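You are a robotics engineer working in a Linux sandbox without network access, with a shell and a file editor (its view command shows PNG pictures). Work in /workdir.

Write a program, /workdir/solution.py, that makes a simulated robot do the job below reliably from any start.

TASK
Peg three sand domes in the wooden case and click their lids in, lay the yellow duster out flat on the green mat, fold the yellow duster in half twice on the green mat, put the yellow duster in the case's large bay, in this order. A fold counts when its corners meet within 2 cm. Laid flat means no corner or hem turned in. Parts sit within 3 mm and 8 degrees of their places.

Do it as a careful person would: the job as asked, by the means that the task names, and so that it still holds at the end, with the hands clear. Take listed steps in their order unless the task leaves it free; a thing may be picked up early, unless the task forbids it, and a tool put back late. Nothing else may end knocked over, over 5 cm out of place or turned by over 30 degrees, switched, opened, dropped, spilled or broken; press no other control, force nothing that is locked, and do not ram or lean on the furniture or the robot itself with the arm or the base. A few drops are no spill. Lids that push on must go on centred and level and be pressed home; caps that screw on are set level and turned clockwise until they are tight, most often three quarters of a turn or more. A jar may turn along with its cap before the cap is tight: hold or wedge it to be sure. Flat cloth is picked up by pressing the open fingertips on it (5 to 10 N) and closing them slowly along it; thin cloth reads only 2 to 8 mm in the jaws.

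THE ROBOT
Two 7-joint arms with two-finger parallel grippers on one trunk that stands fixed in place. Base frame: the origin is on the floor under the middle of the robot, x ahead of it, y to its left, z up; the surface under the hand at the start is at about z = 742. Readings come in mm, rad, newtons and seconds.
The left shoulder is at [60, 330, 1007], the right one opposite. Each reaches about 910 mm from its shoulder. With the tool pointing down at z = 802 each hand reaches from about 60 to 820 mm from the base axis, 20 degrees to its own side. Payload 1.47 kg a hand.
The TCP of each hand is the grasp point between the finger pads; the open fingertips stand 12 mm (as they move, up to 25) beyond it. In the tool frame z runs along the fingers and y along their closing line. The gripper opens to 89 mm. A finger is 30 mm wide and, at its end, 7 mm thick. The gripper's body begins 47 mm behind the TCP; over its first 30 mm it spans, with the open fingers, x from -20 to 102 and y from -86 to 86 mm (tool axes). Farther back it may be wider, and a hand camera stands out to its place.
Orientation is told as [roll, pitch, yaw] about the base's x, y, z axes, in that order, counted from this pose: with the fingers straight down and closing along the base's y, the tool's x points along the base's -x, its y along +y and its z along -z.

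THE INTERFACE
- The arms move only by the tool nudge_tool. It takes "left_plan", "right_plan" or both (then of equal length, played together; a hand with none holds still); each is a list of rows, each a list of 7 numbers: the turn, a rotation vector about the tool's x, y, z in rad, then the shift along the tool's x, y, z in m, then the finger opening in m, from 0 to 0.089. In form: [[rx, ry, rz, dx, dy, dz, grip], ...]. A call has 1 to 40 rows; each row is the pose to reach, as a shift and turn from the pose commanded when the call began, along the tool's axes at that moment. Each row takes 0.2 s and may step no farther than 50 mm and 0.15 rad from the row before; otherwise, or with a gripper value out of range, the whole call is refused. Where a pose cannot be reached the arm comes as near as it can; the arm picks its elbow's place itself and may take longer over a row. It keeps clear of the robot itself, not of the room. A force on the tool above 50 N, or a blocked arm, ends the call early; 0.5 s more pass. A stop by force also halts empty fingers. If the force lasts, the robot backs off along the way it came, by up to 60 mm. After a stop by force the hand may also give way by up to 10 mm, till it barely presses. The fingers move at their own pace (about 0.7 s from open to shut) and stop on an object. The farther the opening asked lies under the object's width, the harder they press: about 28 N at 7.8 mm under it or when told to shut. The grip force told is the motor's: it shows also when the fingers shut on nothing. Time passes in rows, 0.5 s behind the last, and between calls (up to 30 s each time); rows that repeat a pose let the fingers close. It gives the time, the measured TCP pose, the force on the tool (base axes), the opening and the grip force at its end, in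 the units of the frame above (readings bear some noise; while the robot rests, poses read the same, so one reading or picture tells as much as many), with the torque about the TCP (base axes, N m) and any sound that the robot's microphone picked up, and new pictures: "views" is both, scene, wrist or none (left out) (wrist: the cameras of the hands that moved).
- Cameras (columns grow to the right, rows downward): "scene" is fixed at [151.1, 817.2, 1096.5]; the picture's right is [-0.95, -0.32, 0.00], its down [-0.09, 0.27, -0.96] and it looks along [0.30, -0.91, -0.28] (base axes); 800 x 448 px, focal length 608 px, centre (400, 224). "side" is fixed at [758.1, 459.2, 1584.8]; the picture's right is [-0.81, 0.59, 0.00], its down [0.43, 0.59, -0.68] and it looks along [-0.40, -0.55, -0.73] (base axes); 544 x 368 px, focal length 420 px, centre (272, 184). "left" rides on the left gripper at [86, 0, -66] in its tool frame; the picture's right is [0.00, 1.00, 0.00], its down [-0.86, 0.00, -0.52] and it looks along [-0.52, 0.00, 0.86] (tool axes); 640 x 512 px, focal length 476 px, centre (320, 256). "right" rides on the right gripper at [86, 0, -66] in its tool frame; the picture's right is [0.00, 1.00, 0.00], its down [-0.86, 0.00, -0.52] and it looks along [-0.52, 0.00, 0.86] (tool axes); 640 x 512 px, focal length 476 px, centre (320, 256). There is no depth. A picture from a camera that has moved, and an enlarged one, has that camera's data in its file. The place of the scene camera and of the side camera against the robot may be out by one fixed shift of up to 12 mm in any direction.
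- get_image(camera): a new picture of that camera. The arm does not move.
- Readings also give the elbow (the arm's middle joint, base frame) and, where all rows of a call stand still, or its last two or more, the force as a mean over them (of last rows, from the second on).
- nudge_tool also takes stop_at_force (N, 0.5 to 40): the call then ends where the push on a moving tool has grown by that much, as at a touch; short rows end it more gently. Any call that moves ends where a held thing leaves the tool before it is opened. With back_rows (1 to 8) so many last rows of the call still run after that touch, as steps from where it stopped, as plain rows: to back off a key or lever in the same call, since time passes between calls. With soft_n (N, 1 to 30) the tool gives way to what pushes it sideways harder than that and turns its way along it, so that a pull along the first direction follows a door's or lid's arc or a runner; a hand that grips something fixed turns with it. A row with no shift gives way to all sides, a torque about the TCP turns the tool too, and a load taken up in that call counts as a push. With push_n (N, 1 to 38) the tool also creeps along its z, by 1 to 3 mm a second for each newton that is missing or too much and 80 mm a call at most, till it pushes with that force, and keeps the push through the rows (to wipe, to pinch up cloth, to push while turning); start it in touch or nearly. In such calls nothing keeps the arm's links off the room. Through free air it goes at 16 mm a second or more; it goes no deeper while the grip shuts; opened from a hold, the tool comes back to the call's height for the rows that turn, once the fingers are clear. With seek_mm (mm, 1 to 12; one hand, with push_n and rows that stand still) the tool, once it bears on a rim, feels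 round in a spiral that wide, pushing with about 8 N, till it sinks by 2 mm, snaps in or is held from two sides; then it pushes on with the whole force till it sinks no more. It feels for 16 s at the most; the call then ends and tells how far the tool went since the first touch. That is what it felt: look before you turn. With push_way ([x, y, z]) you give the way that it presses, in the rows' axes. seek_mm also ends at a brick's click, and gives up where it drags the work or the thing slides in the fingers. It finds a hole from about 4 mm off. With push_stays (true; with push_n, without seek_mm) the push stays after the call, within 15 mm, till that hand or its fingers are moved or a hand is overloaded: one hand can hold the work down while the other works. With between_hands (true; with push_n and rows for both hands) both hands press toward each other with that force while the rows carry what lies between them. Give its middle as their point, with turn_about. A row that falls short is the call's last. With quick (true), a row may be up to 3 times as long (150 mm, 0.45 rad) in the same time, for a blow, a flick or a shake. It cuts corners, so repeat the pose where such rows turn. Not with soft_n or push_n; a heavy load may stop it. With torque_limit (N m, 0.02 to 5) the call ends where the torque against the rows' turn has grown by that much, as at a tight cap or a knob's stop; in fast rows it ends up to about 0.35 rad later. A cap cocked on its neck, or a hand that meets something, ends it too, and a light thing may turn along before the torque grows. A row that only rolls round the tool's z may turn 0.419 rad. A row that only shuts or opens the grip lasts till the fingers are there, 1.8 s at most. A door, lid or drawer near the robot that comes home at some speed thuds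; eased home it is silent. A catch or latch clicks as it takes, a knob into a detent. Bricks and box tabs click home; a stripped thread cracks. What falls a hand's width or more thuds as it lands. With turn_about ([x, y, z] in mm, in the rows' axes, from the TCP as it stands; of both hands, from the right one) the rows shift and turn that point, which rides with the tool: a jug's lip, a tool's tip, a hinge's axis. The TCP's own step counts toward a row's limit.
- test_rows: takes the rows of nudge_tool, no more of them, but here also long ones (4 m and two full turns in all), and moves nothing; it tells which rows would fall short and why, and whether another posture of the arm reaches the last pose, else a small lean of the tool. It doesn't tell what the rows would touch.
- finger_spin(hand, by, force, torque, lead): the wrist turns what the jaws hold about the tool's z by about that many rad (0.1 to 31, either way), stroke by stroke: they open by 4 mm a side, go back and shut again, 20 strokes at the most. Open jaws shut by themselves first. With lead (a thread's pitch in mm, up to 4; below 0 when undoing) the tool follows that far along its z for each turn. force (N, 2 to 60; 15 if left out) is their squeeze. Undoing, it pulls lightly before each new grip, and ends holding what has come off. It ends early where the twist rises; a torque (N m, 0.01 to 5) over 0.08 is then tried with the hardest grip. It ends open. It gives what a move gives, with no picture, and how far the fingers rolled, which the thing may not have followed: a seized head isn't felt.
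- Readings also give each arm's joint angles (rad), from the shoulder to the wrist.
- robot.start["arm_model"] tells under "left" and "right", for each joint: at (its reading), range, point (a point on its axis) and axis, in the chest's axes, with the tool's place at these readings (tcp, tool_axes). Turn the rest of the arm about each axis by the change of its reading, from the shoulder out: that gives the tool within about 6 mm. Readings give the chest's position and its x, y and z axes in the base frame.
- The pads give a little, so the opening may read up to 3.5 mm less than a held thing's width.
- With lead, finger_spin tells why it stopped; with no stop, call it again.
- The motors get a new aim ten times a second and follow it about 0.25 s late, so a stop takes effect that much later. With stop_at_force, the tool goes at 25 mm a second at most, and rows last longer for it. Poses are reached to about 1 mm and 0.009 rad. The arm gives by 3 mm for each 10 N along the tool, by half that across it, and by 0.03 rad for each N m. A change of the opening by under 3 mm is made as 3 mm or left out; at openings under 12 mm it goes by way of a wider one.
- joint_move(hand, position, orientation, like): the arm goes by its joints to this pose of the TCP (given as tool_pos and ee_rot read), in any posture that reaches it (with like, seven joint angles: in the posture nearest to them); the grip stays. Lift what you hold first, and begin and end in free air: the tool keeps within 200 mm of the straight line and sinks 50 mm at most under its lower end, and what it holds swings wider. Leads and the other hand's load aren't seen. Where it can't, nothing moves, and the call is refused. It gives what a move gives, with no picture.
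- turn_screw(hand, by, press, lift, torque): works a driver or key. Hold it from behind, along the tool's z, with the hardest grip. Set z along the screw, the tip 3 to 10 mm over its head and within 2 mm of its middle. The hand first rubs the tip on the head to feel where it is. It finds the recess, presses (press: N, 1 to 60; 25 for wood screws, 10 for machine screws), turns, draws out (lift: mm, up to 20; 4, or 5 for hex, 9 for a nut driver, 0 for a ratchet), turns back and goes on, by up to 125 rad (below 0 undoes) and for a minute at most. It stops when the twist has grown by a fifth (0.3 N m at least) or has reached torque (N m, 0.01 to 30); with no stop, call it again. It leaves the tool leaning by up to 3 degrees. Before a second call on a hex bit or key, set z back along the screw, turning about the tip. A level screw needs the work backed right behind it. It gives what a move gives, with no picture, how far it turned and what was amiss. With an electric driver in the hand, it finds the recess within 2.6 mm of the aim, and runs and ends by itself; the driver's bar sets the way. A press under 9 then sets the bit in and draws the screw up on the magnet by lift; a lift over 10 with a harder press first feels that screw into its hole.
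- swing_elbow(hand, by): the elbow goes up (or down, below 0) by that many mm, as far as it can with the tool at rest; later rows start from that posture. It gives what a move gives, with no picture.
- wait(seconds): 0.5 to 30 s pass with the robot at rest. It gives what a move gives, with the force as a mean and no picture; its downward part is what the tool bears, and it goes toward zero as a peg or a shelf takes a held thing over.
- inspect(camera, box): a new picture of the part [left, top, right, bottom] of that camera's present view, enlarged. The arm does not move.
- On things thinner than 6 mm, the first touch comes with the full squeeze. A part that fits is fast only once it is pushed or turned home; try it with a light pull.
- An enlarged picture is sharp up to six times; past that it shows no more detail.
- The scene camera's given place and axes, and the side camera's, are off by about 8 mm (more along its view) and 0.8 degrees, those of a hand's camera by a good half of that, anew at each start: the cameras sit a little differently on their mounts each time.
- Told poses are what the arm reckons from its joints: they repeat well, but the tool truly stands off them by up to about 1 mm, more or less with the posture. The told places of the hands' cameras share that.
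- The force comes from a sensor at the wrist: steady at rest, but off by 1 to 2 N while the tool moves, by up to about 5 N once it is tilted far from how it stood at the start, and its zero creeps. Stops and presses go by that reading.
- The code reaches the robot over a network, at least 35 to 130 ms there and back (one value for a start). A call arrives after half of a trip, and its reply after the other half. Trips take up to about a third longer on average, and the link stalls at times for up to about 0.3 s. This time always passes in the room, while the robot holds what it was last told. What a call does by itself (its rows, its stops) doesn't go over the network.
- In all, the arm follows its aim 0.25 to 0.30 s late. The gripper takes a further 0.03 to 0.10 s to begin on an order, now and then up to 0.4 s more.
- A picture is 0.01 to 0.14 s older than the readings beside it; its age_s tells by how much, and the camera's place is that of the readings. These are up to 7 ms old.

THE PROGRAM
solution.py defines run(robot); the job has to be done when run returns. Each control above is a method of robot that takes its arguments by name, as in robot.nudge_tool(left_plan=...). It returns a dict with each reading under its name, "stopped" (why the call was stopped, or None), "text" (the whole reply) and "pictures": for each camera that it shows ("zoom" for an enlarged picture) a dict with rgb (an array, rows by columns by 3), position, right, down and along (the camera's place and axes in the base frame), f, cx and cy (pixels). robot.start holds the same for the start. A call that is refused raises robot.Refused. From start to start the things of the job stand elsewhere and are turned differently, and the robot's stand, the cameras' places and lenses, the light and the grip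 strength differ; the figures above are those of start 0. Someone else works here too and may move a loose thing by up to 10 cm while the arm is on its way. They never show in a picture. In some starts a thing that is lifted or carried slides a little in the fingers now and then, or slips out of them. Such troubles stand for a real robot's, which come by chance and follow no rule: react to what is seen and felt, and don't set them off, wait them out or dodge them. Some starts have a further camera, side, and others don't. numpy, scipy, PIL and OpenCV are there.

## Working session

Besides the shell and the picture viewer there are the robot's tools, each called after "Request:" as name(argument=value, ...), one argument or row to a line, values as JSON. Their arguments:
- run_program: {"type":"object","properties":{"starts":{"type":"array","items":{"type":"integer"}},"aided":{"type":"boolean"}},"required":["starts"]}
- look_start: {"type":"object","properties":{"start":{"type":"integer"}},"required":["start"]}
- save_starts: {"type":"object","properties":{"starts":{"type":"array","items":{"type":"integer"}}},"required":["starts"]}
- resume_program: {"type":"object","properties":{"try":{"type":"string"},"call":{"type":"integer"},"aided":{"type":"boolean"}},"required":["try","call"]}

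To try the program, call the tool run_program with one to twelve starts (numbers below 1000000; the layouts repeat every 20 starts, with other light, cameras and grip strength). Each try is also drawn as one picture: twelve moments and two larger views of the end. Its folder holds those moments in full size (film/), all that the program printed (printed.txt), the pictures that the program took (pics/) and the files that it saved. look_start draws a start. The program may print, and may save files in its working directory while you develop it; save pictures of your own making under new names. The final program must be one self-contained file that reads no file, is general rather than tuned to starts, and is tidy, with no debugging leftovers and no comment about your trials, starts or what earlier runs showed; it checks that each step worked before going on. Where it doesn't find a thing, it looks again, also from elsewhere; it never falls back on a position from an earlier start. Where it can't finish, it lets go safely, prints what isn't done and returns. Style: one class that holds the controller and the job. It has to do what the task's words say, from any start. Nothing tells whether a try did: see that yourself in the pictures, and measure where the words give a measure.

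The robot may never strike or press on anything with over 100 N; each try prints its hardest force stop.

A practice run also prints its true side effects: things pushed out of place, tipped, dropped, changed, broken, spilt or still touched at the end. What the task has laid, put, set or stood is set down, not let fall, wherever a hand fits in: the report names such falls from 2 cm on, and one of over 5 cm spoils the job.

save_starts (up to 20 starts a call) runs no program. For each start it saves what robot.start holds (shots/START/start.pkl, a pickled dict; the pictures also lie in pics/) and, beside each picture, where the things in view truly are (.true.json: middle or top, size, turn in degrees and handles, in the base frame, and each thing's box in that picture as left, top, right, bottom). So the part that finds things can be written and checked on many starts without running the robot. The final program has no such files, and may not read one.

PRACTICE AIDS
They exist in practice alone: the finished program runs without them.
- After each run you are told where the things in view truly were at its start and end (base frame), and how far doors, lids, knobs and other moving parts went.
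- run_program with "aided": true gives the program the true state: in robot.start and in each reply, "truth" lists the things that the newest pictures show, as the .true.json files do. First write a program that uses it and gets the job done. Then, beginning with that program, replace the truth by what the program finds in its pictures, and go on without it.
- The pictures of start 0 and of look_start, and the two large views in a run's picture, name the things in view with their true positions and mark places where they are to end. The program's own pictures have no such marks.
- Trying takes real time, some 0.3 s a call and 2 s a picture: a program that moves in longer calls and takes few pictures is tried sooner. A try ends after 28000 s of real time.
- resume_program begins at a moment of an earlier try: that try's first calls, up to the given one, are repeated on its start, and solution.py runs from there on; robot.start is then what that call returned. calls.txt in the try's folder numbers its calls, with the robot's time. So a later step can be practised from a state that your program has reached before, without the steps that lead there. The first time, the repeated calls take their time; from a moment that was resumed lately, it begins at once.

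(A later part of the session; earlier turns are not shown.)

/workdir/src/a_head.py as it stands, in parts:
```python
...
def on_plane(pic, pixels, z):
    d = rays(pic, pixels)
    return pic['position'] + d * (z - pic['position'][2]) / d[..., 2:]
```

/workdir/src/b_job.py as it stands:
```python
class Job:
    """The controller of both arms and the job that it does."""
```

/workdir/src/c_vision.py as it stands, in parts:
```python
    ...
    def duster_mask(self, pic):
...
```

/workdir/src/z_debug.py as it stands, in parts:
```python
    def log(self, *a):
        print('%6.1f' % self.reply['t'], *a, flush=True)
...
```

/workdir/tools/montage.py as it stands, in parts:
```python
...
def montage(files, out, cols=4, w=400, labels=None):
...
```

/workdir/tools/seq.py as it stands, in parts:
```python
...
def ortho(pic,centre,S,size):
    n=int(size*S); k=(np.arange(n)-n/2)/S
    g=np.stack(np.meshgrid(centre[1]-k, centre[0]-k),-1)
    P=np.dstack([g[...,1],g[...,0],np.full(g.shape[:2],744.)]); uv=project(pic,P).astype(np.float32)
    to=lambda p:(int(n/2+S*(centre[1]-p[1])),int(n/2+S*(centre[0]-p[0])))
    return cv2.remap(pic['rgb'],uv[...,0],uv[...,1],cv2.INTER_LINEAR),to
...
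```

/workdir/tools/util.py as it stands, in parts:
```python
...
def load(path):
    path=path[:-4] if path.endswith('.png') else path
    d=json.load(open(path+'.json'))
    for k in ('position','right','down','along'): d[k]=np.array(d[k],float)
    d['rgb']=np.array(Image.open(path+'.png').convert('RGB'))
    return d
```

View /workdir/tmp/b.png

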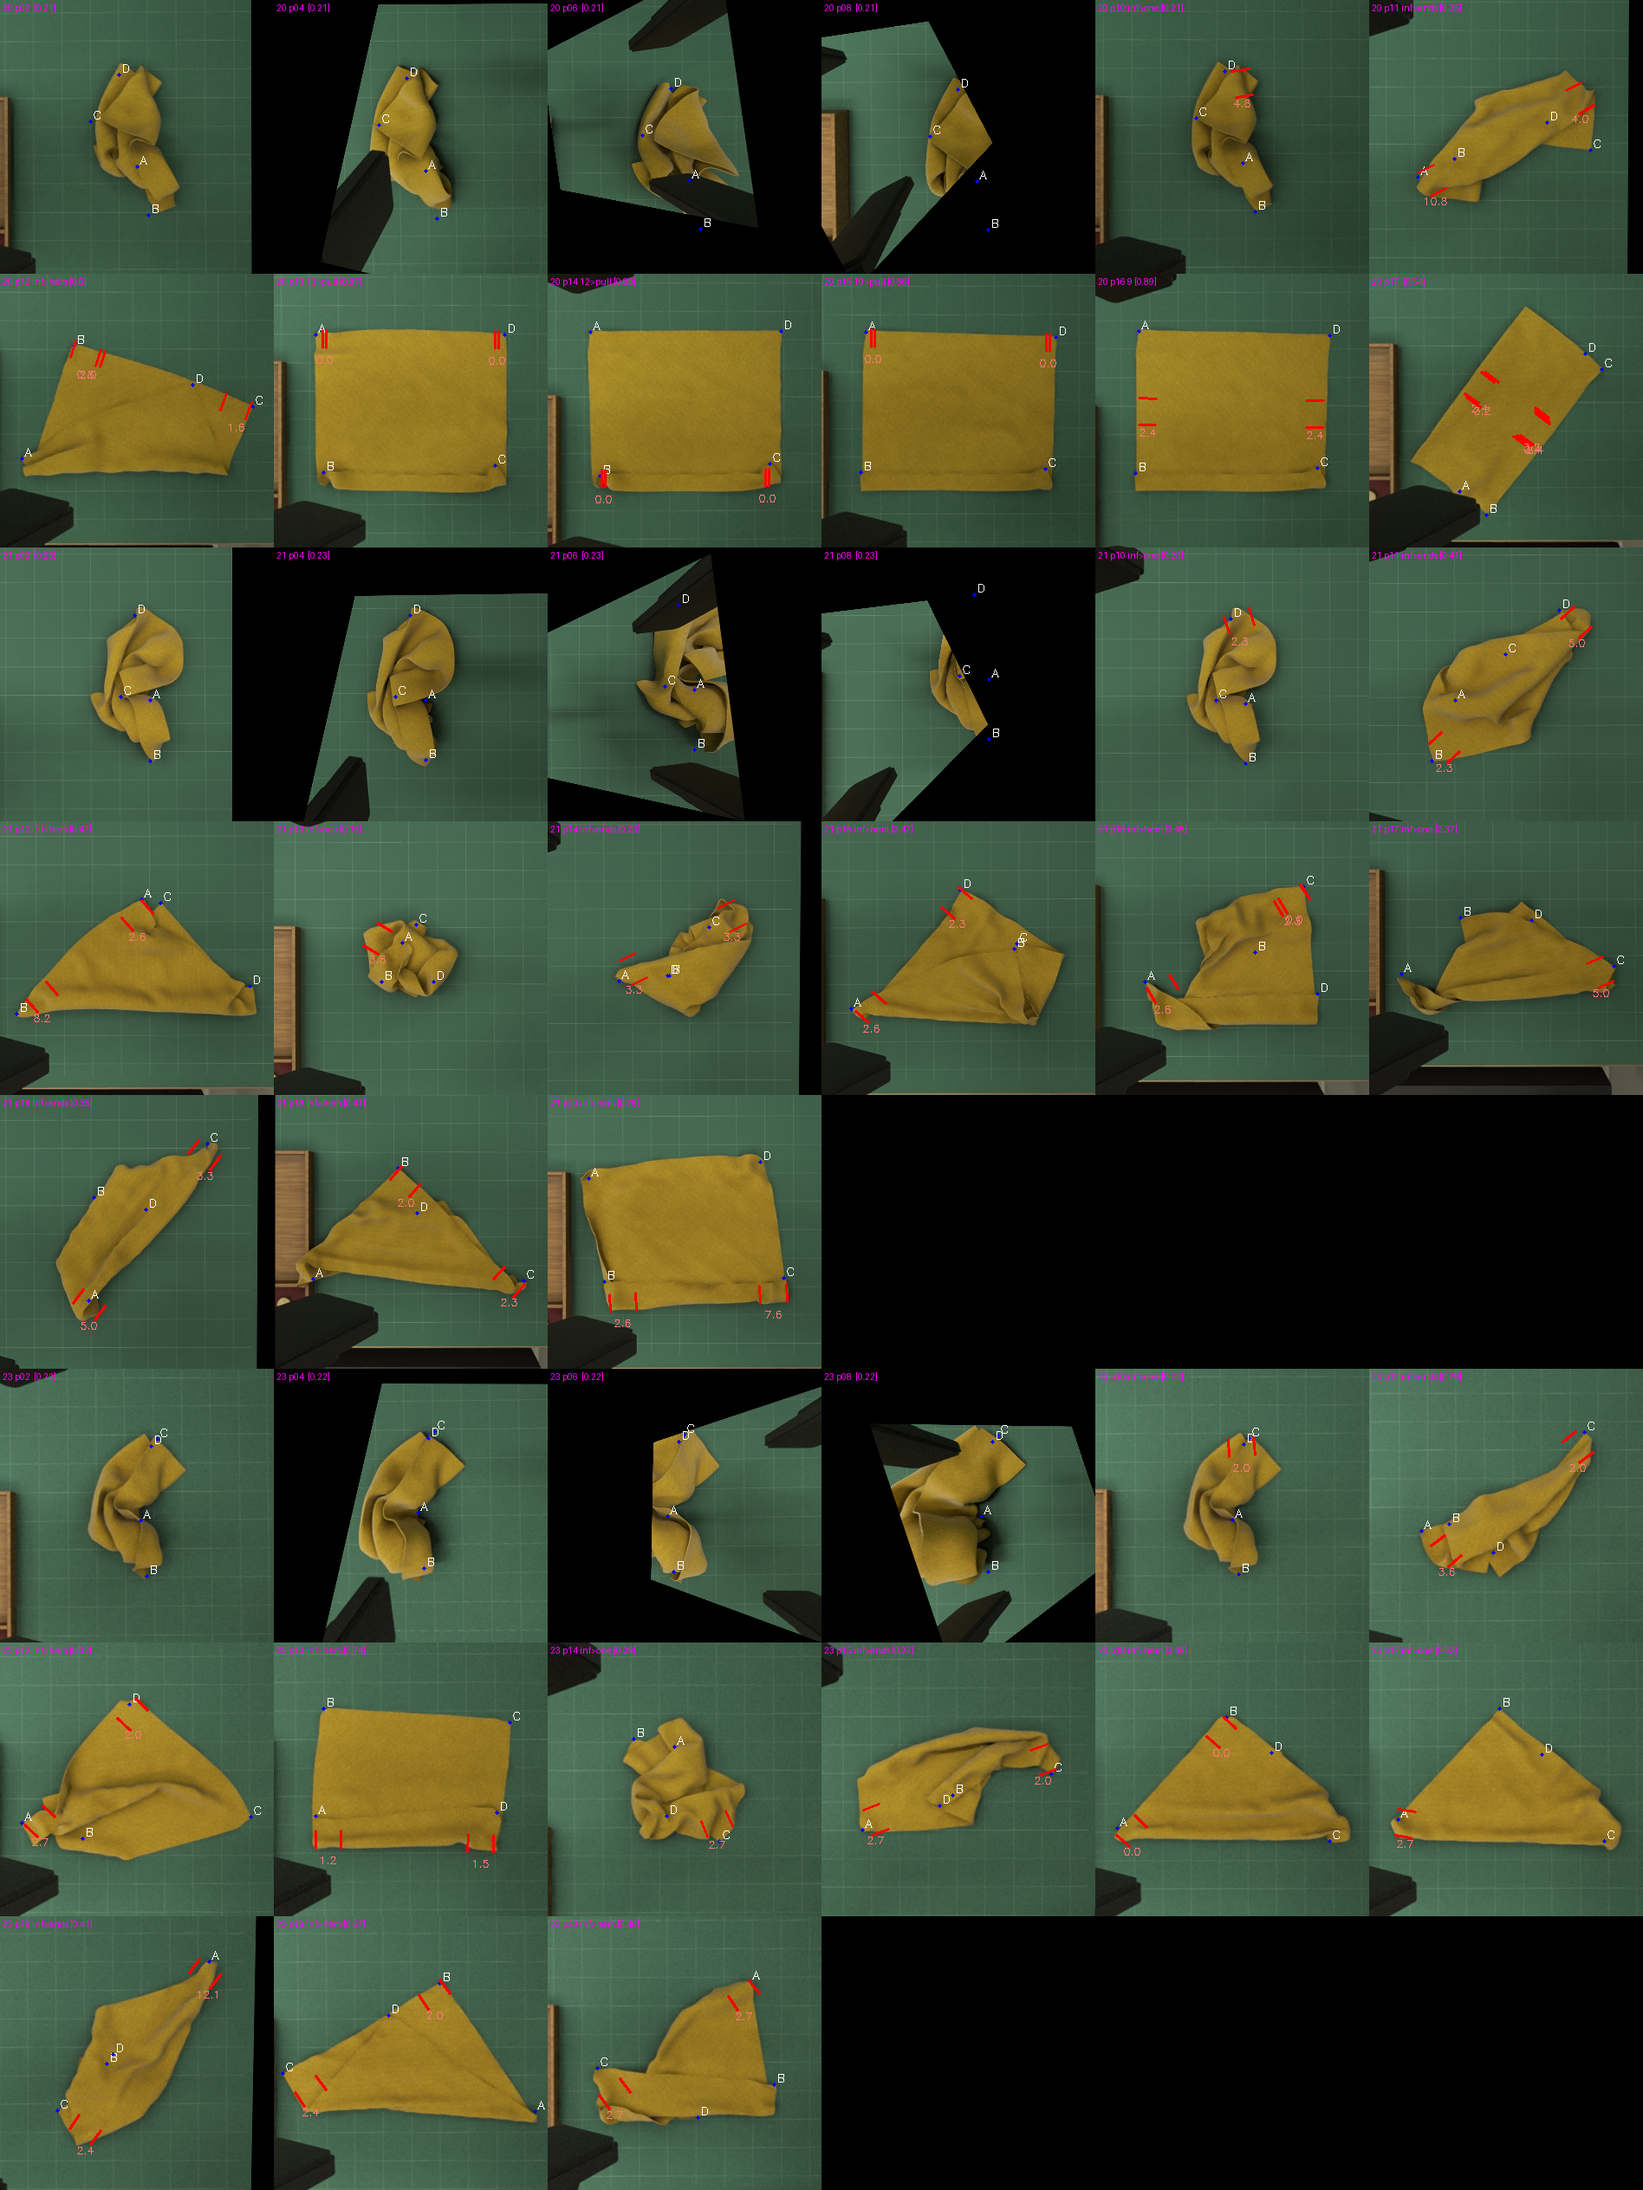

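View /workdir/tmp/c.png

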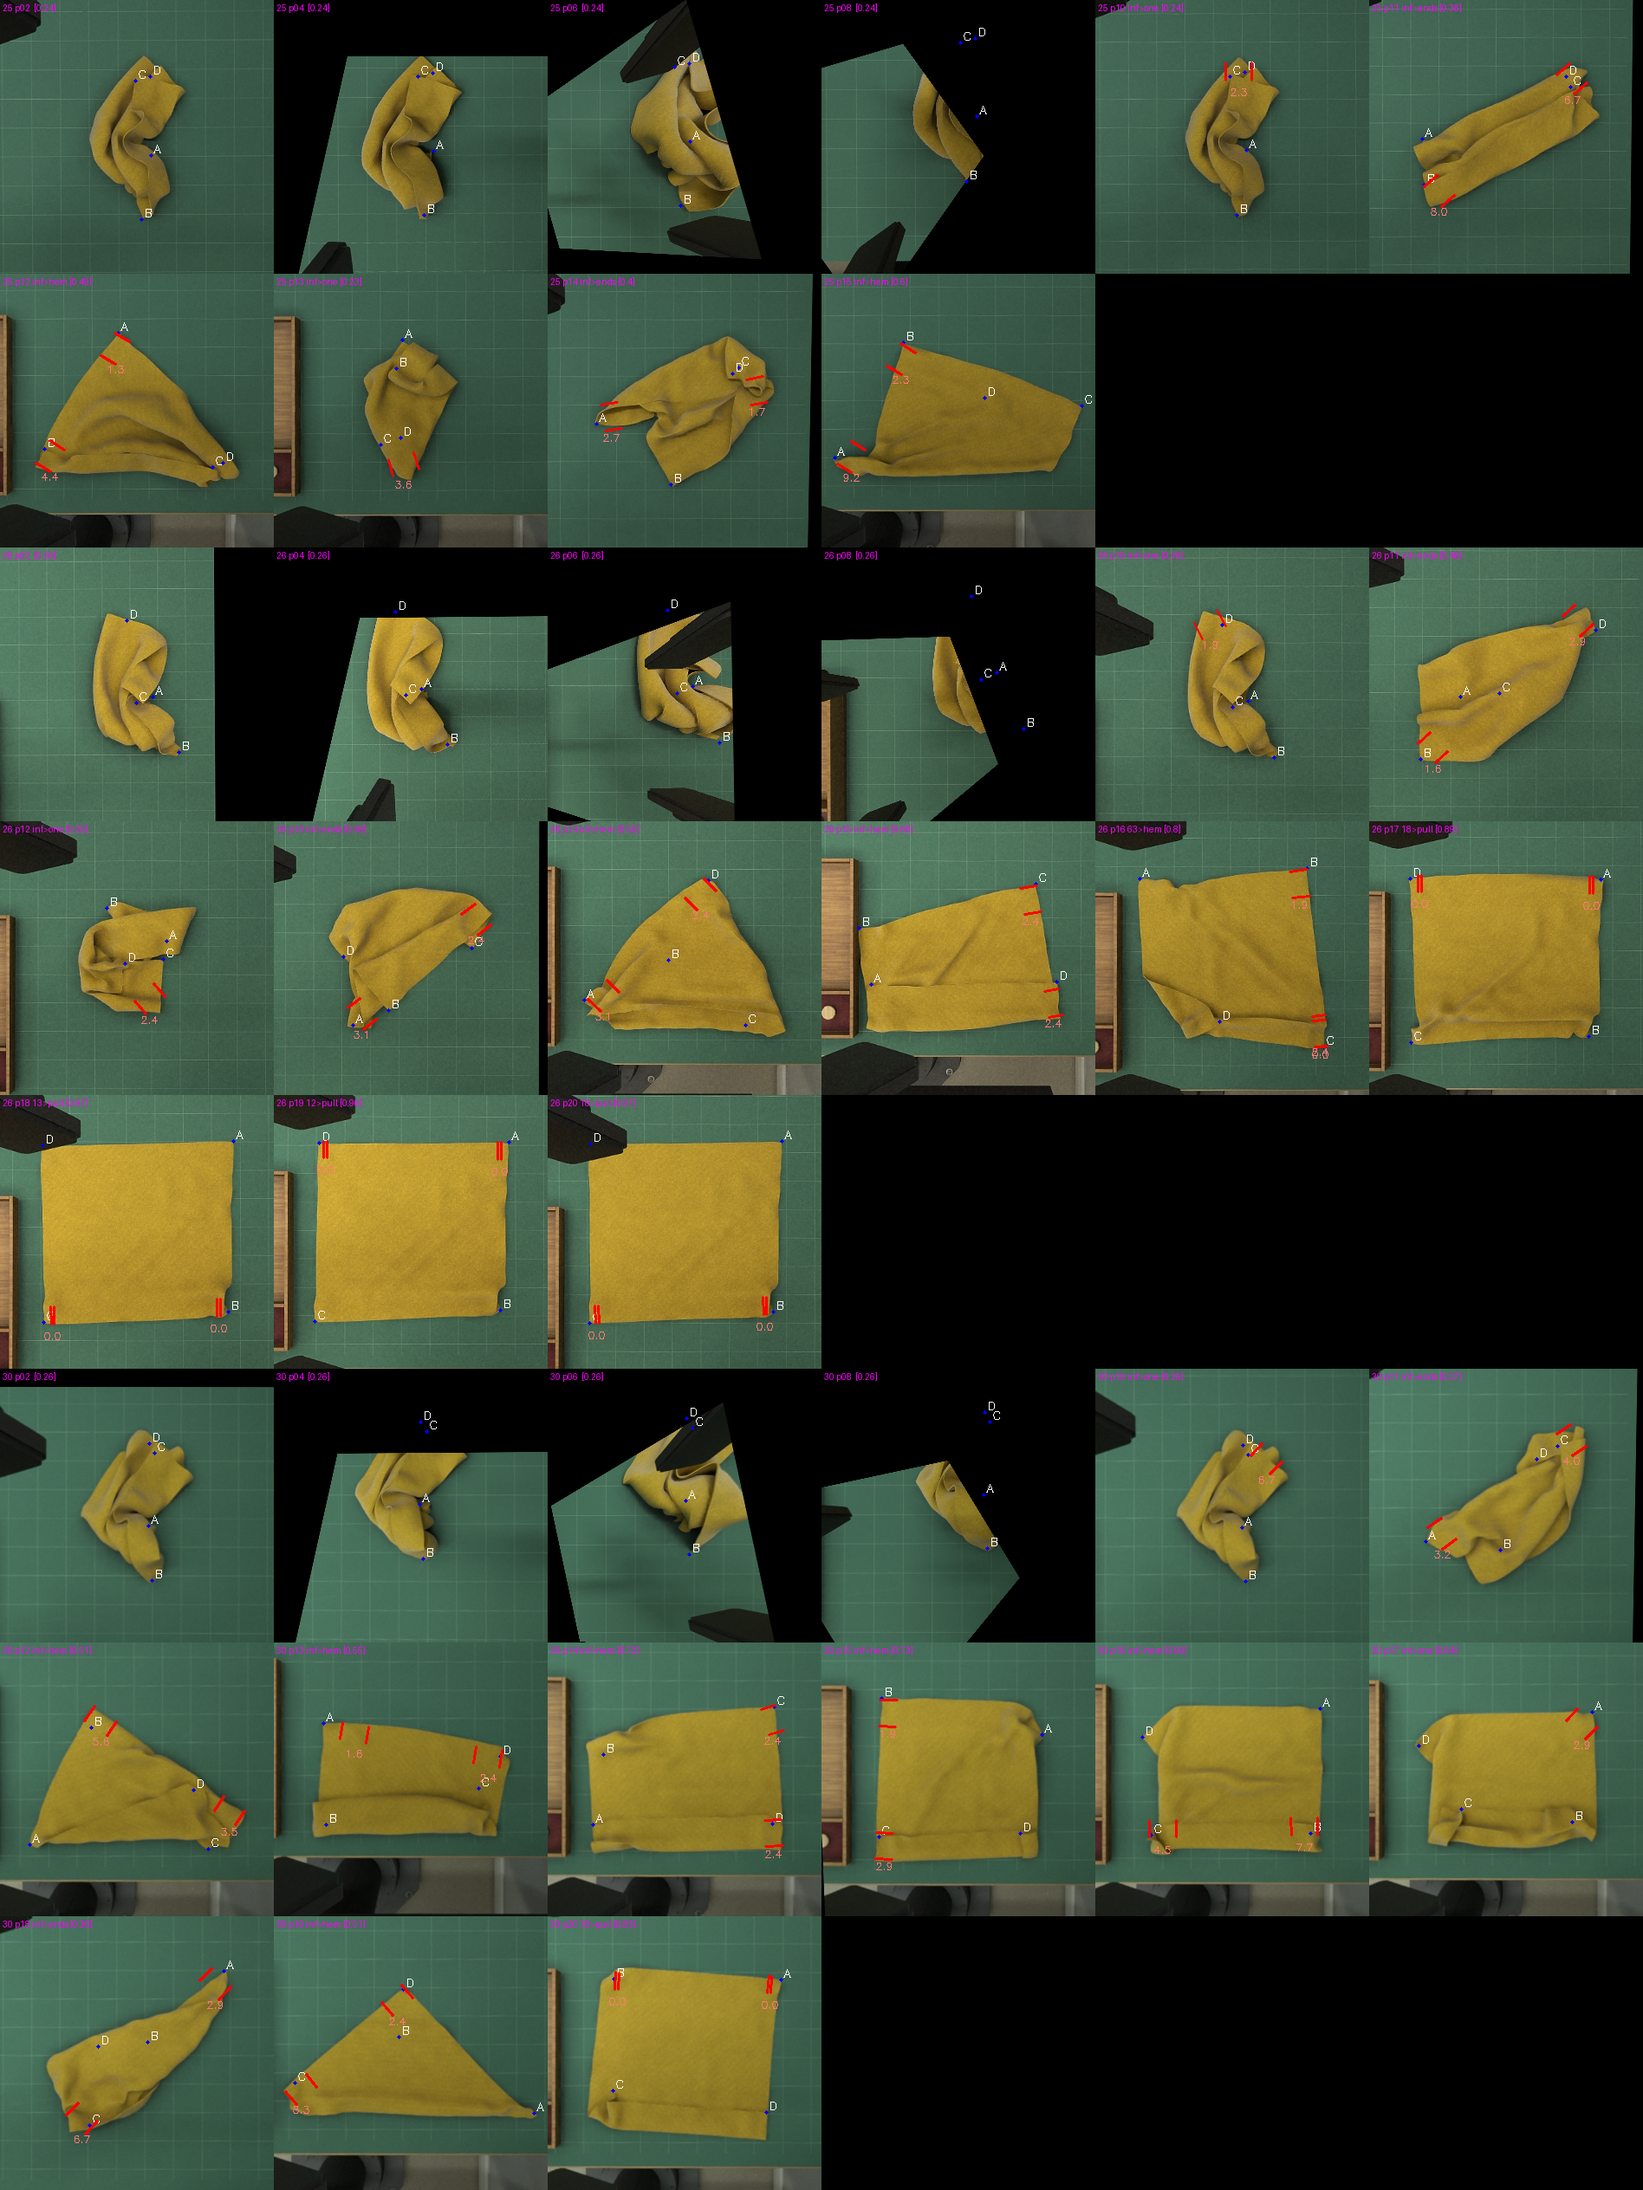

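View /workdir/tmp/a.png

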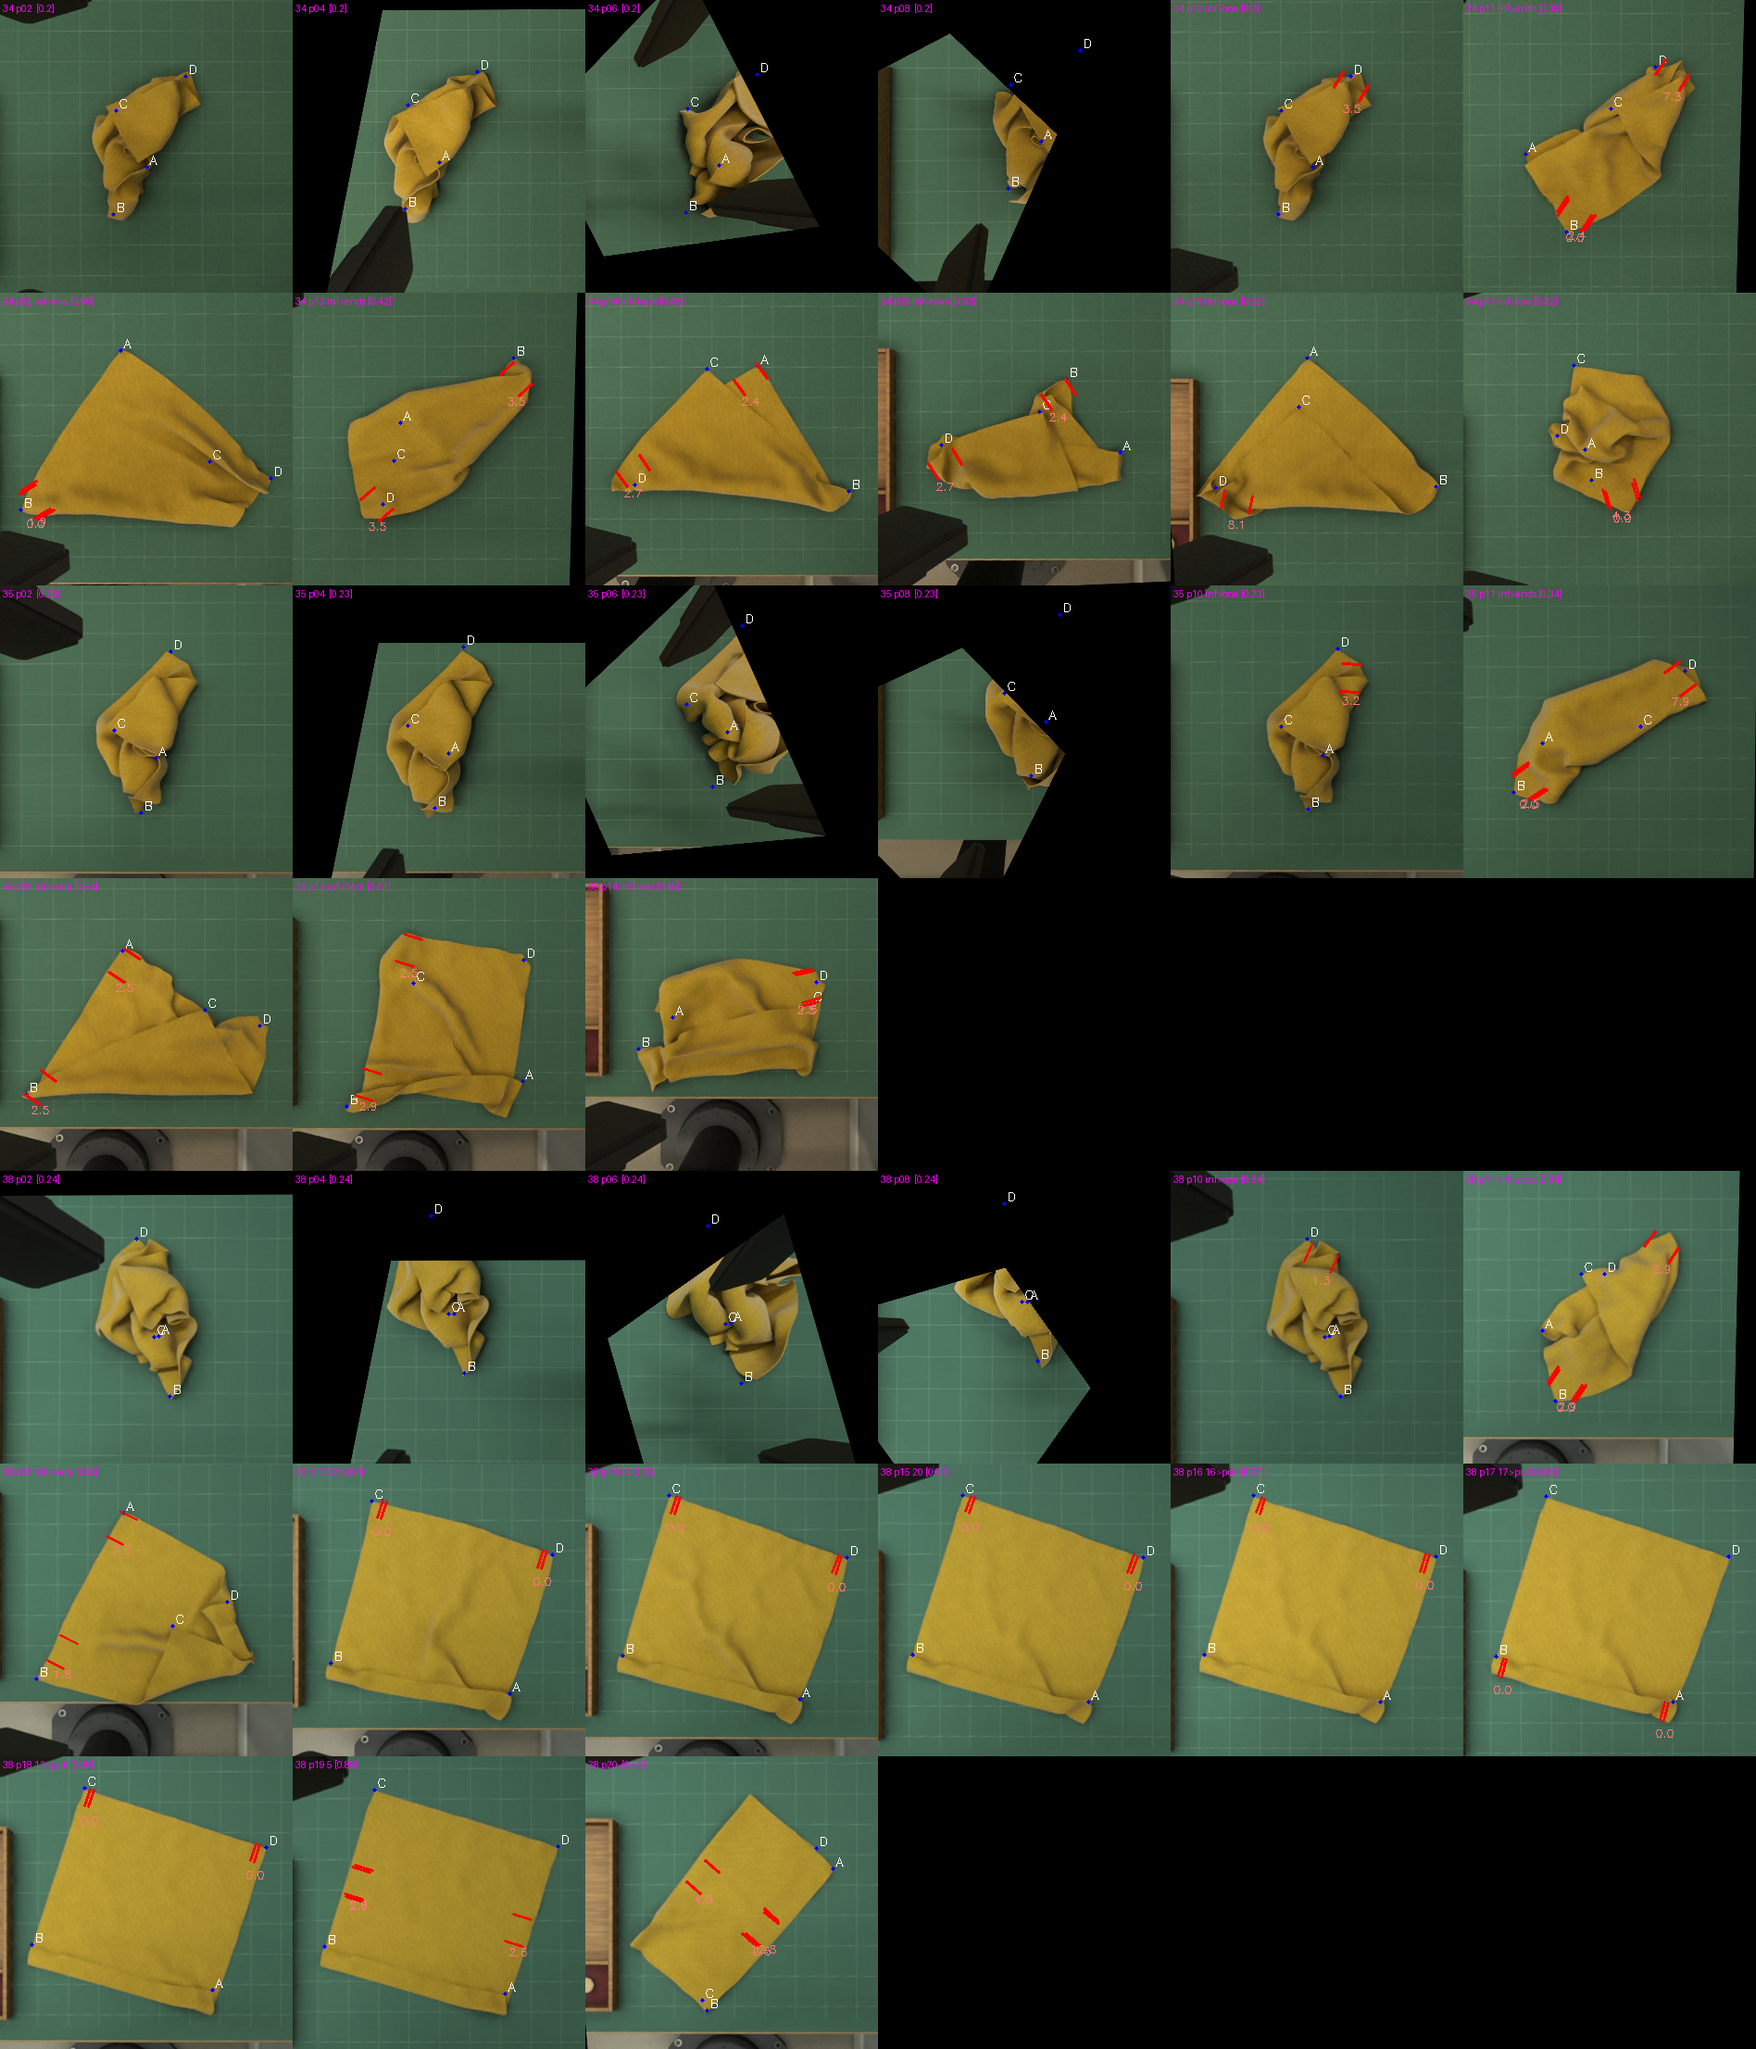

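```bash
cd /workdir; cat > tmp/v.py <<'E'
import sys; sys.path[:0]=['/workdir','/workdir/tools']
from seq import *
ims=[]
for f in sys.argv[2:]:
    pic=load(f); m=Job.duster_mask(Job.__new__(Job),pic); q=on_plane(pic,np.argwhere(m)[::20,::-1],744); c=(q.min(0)+q.max(0))/2
    im,to=ortho(pic,c,int(sys.argv[1])/400,400); ims.append(Image.fromarray(im))
montage(ims,'/workdir/tmp/a.png',min(len(ims),3),int(sys.argv[1]),[f[-25:] for f in sys.argv[2:]])
E
python3 tmp/v.py 600 runs/020_start26/p1[789]_top_right.png
cat > tmp/blk.py <<'E'
import json,glob,numpy as np
for d in sorted(glob.glob('runs/020_start*')):
    L=[json.loads(l) for l in open(d+'/track.txt')]
    w=[l for l in open(d+'/log.txt') if 'wall' in l or 'mat' in l][:1]
    n=0
    for i,r in enumerate(L):
        if r['stopped'] and 'blocked' in r['stopped'] and n<3:
            n+=1; p=L[i-1]
            print(d[-2:],r['t'],'from',np.round(p['right_tool_pos']),'to',np.round(r['right_tool_pos']),np.round(r['right_ee_rot'],2),'elb',np.round(r['right_elbow']),'q',np.round(r['right_joint angles'],2),'L',np.round(r['left_tool_pos']), r['stopped'][:17])
    if n: print('   ',w)
E
python3 tmp/blk.py; grep -n "near_x\|left_y\|self.wall" src/d_0survey.py
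```

```text
25 218.2 from [ 385. -320.  768.] to [ 385. -318.  791.] [0.01 0.   3.1 ] elb [  82. -418. 1290.] q [-1.92  0.31  1.86  2.74 -0.59  0.57  0.51] L [389. -44. 792.] stopped in row 3 
25 219.1 from [ 385. -318.  791.] to [ 382. -316.  795.] [0.02 0.   3.11] elb [  78. -420. 1290.] q [-1.95  0.32  1.91  2.74 -0.61  0.6   0.53] L [388. -47. 803.] stopped in row 2 
25 220.0 from [ 382. -316.  795.] to [ 381. -317.  795.] [ 0.04 -0.    3.11] elb [  77. -419. 1290.] q [-1.96  0.32  1.92  2.74 -0.62  0.61  0.54] L [389. -41. 797.] stopped in row 2 
    ['  20.9 mat [ 297. -506.] near 372.2163259748644\n']
30 276.3 from [ 397. -301.  796.] to [ 410. -296.  861.] [-0.01  0.01 -3.13] elb [  52. -408. 1294.] q [ 0.94 -0.35 -0.86  2.61 -0.36  0.79  0.35] L [405. -62. 862.] stopped in row 4 
    ['  20.6 mat [ 295. -515.] near 367.6367419149924\n']
34 108.9 from [ 398. -338.  779.] to [ 398. -337.  800.] [0.   0.01 1.6 ] elb [  83. -362. 1302.] q [ 0.79 -0.14 -0.84  2.7  -0.23  0.55  1.7 ] L [398.   6. 803.] stopped in row 3 
34 259.8 from [ 446.    5. 1222.] to [ 612. -227.  912.] [-0.    0.    3.14] elb [ 220. -359. 1257.] q [-0.38  0.43  0.66  1.74 -0.29  1.07  0.38] L [ 480.  489. 1040.] stopped in row 14
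34 296.0 from [ 445.    8. 1222.] to [ 670. -313.  804.] [0.   0.   3.14] elb [ 281. -363. 1204.] q [-0.22  0.68  0.31  1.6  -0.25  0.9   0.18] L [ 480.  490. 1040.] stopped in row 18
    ['  23.6 mat [ 239. -459.] near 395.56170661130136\n']
35 235.1 from [ 446.   15. 1223.] to [ 630. -246.  882.] [-0.   -0.01  2.79] elb [ 241. -370. 1240.] q [-0.39  0.52  0.64  1.7  -0.35  1.04  0.71] L [ 480.  490. 1042.] stopped in row 16
35 236.1 from [ 630. -246.  882.] to [ 630. -242.  863.] [-0.  -0.   2.8] elb [ 247. -370. 1235.] q [-0.37  0.55  0.63  1.72 -0.36  1.    0.73] L [ 481.  490. 1041.] stopped in row 3 
    ['  21.3 mat [ 346. -455.] near 397.70088133464566\n']
38 148.2 from [ 625. -305.  768.] to [ 646. -308.  771.] [-0.    0.01  2.86] elb [ 277. -364. 1207.] q [-0.23  0.66  0.3   1.74 -0.27  0.77  0.49] L [721. -43. 771.] stopped in row 4 
38 159.1 from [ 631. -307.  768.] to [ 678. -324.  770.] [-0.    0.01  2.81] elb [ 295. -362. 1187.] q [-0.19  0.75  0.25  1.58 -0.23  0.84  0.48] L [768. -47. 773.] stopped in row 7 
38 169.6 from [ 694. -334.  770.] to [ 691. -331.  771.] [-0.   -0.01  2.81] elb [ 304. -361. 1175.] q [-0.18  0.8   0.23  1.47 -0.2   0.9   0.44] L [783. -51. 781.] stopped in row 2 
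    ['  23.0 mat [ 344. -466.] near 392.15868938371534\n']
146:        self.wall = self.mat[1] - 30
147:        self.near_x = max(self.mat[0] + 25, 330 + 0.5 * max(0, self.wall + 620))
148:        self.left_y = self.case[1] - 170
158:        self.log('mat', np.round(self.mat), 'near', self.near_x)  #dbg
```

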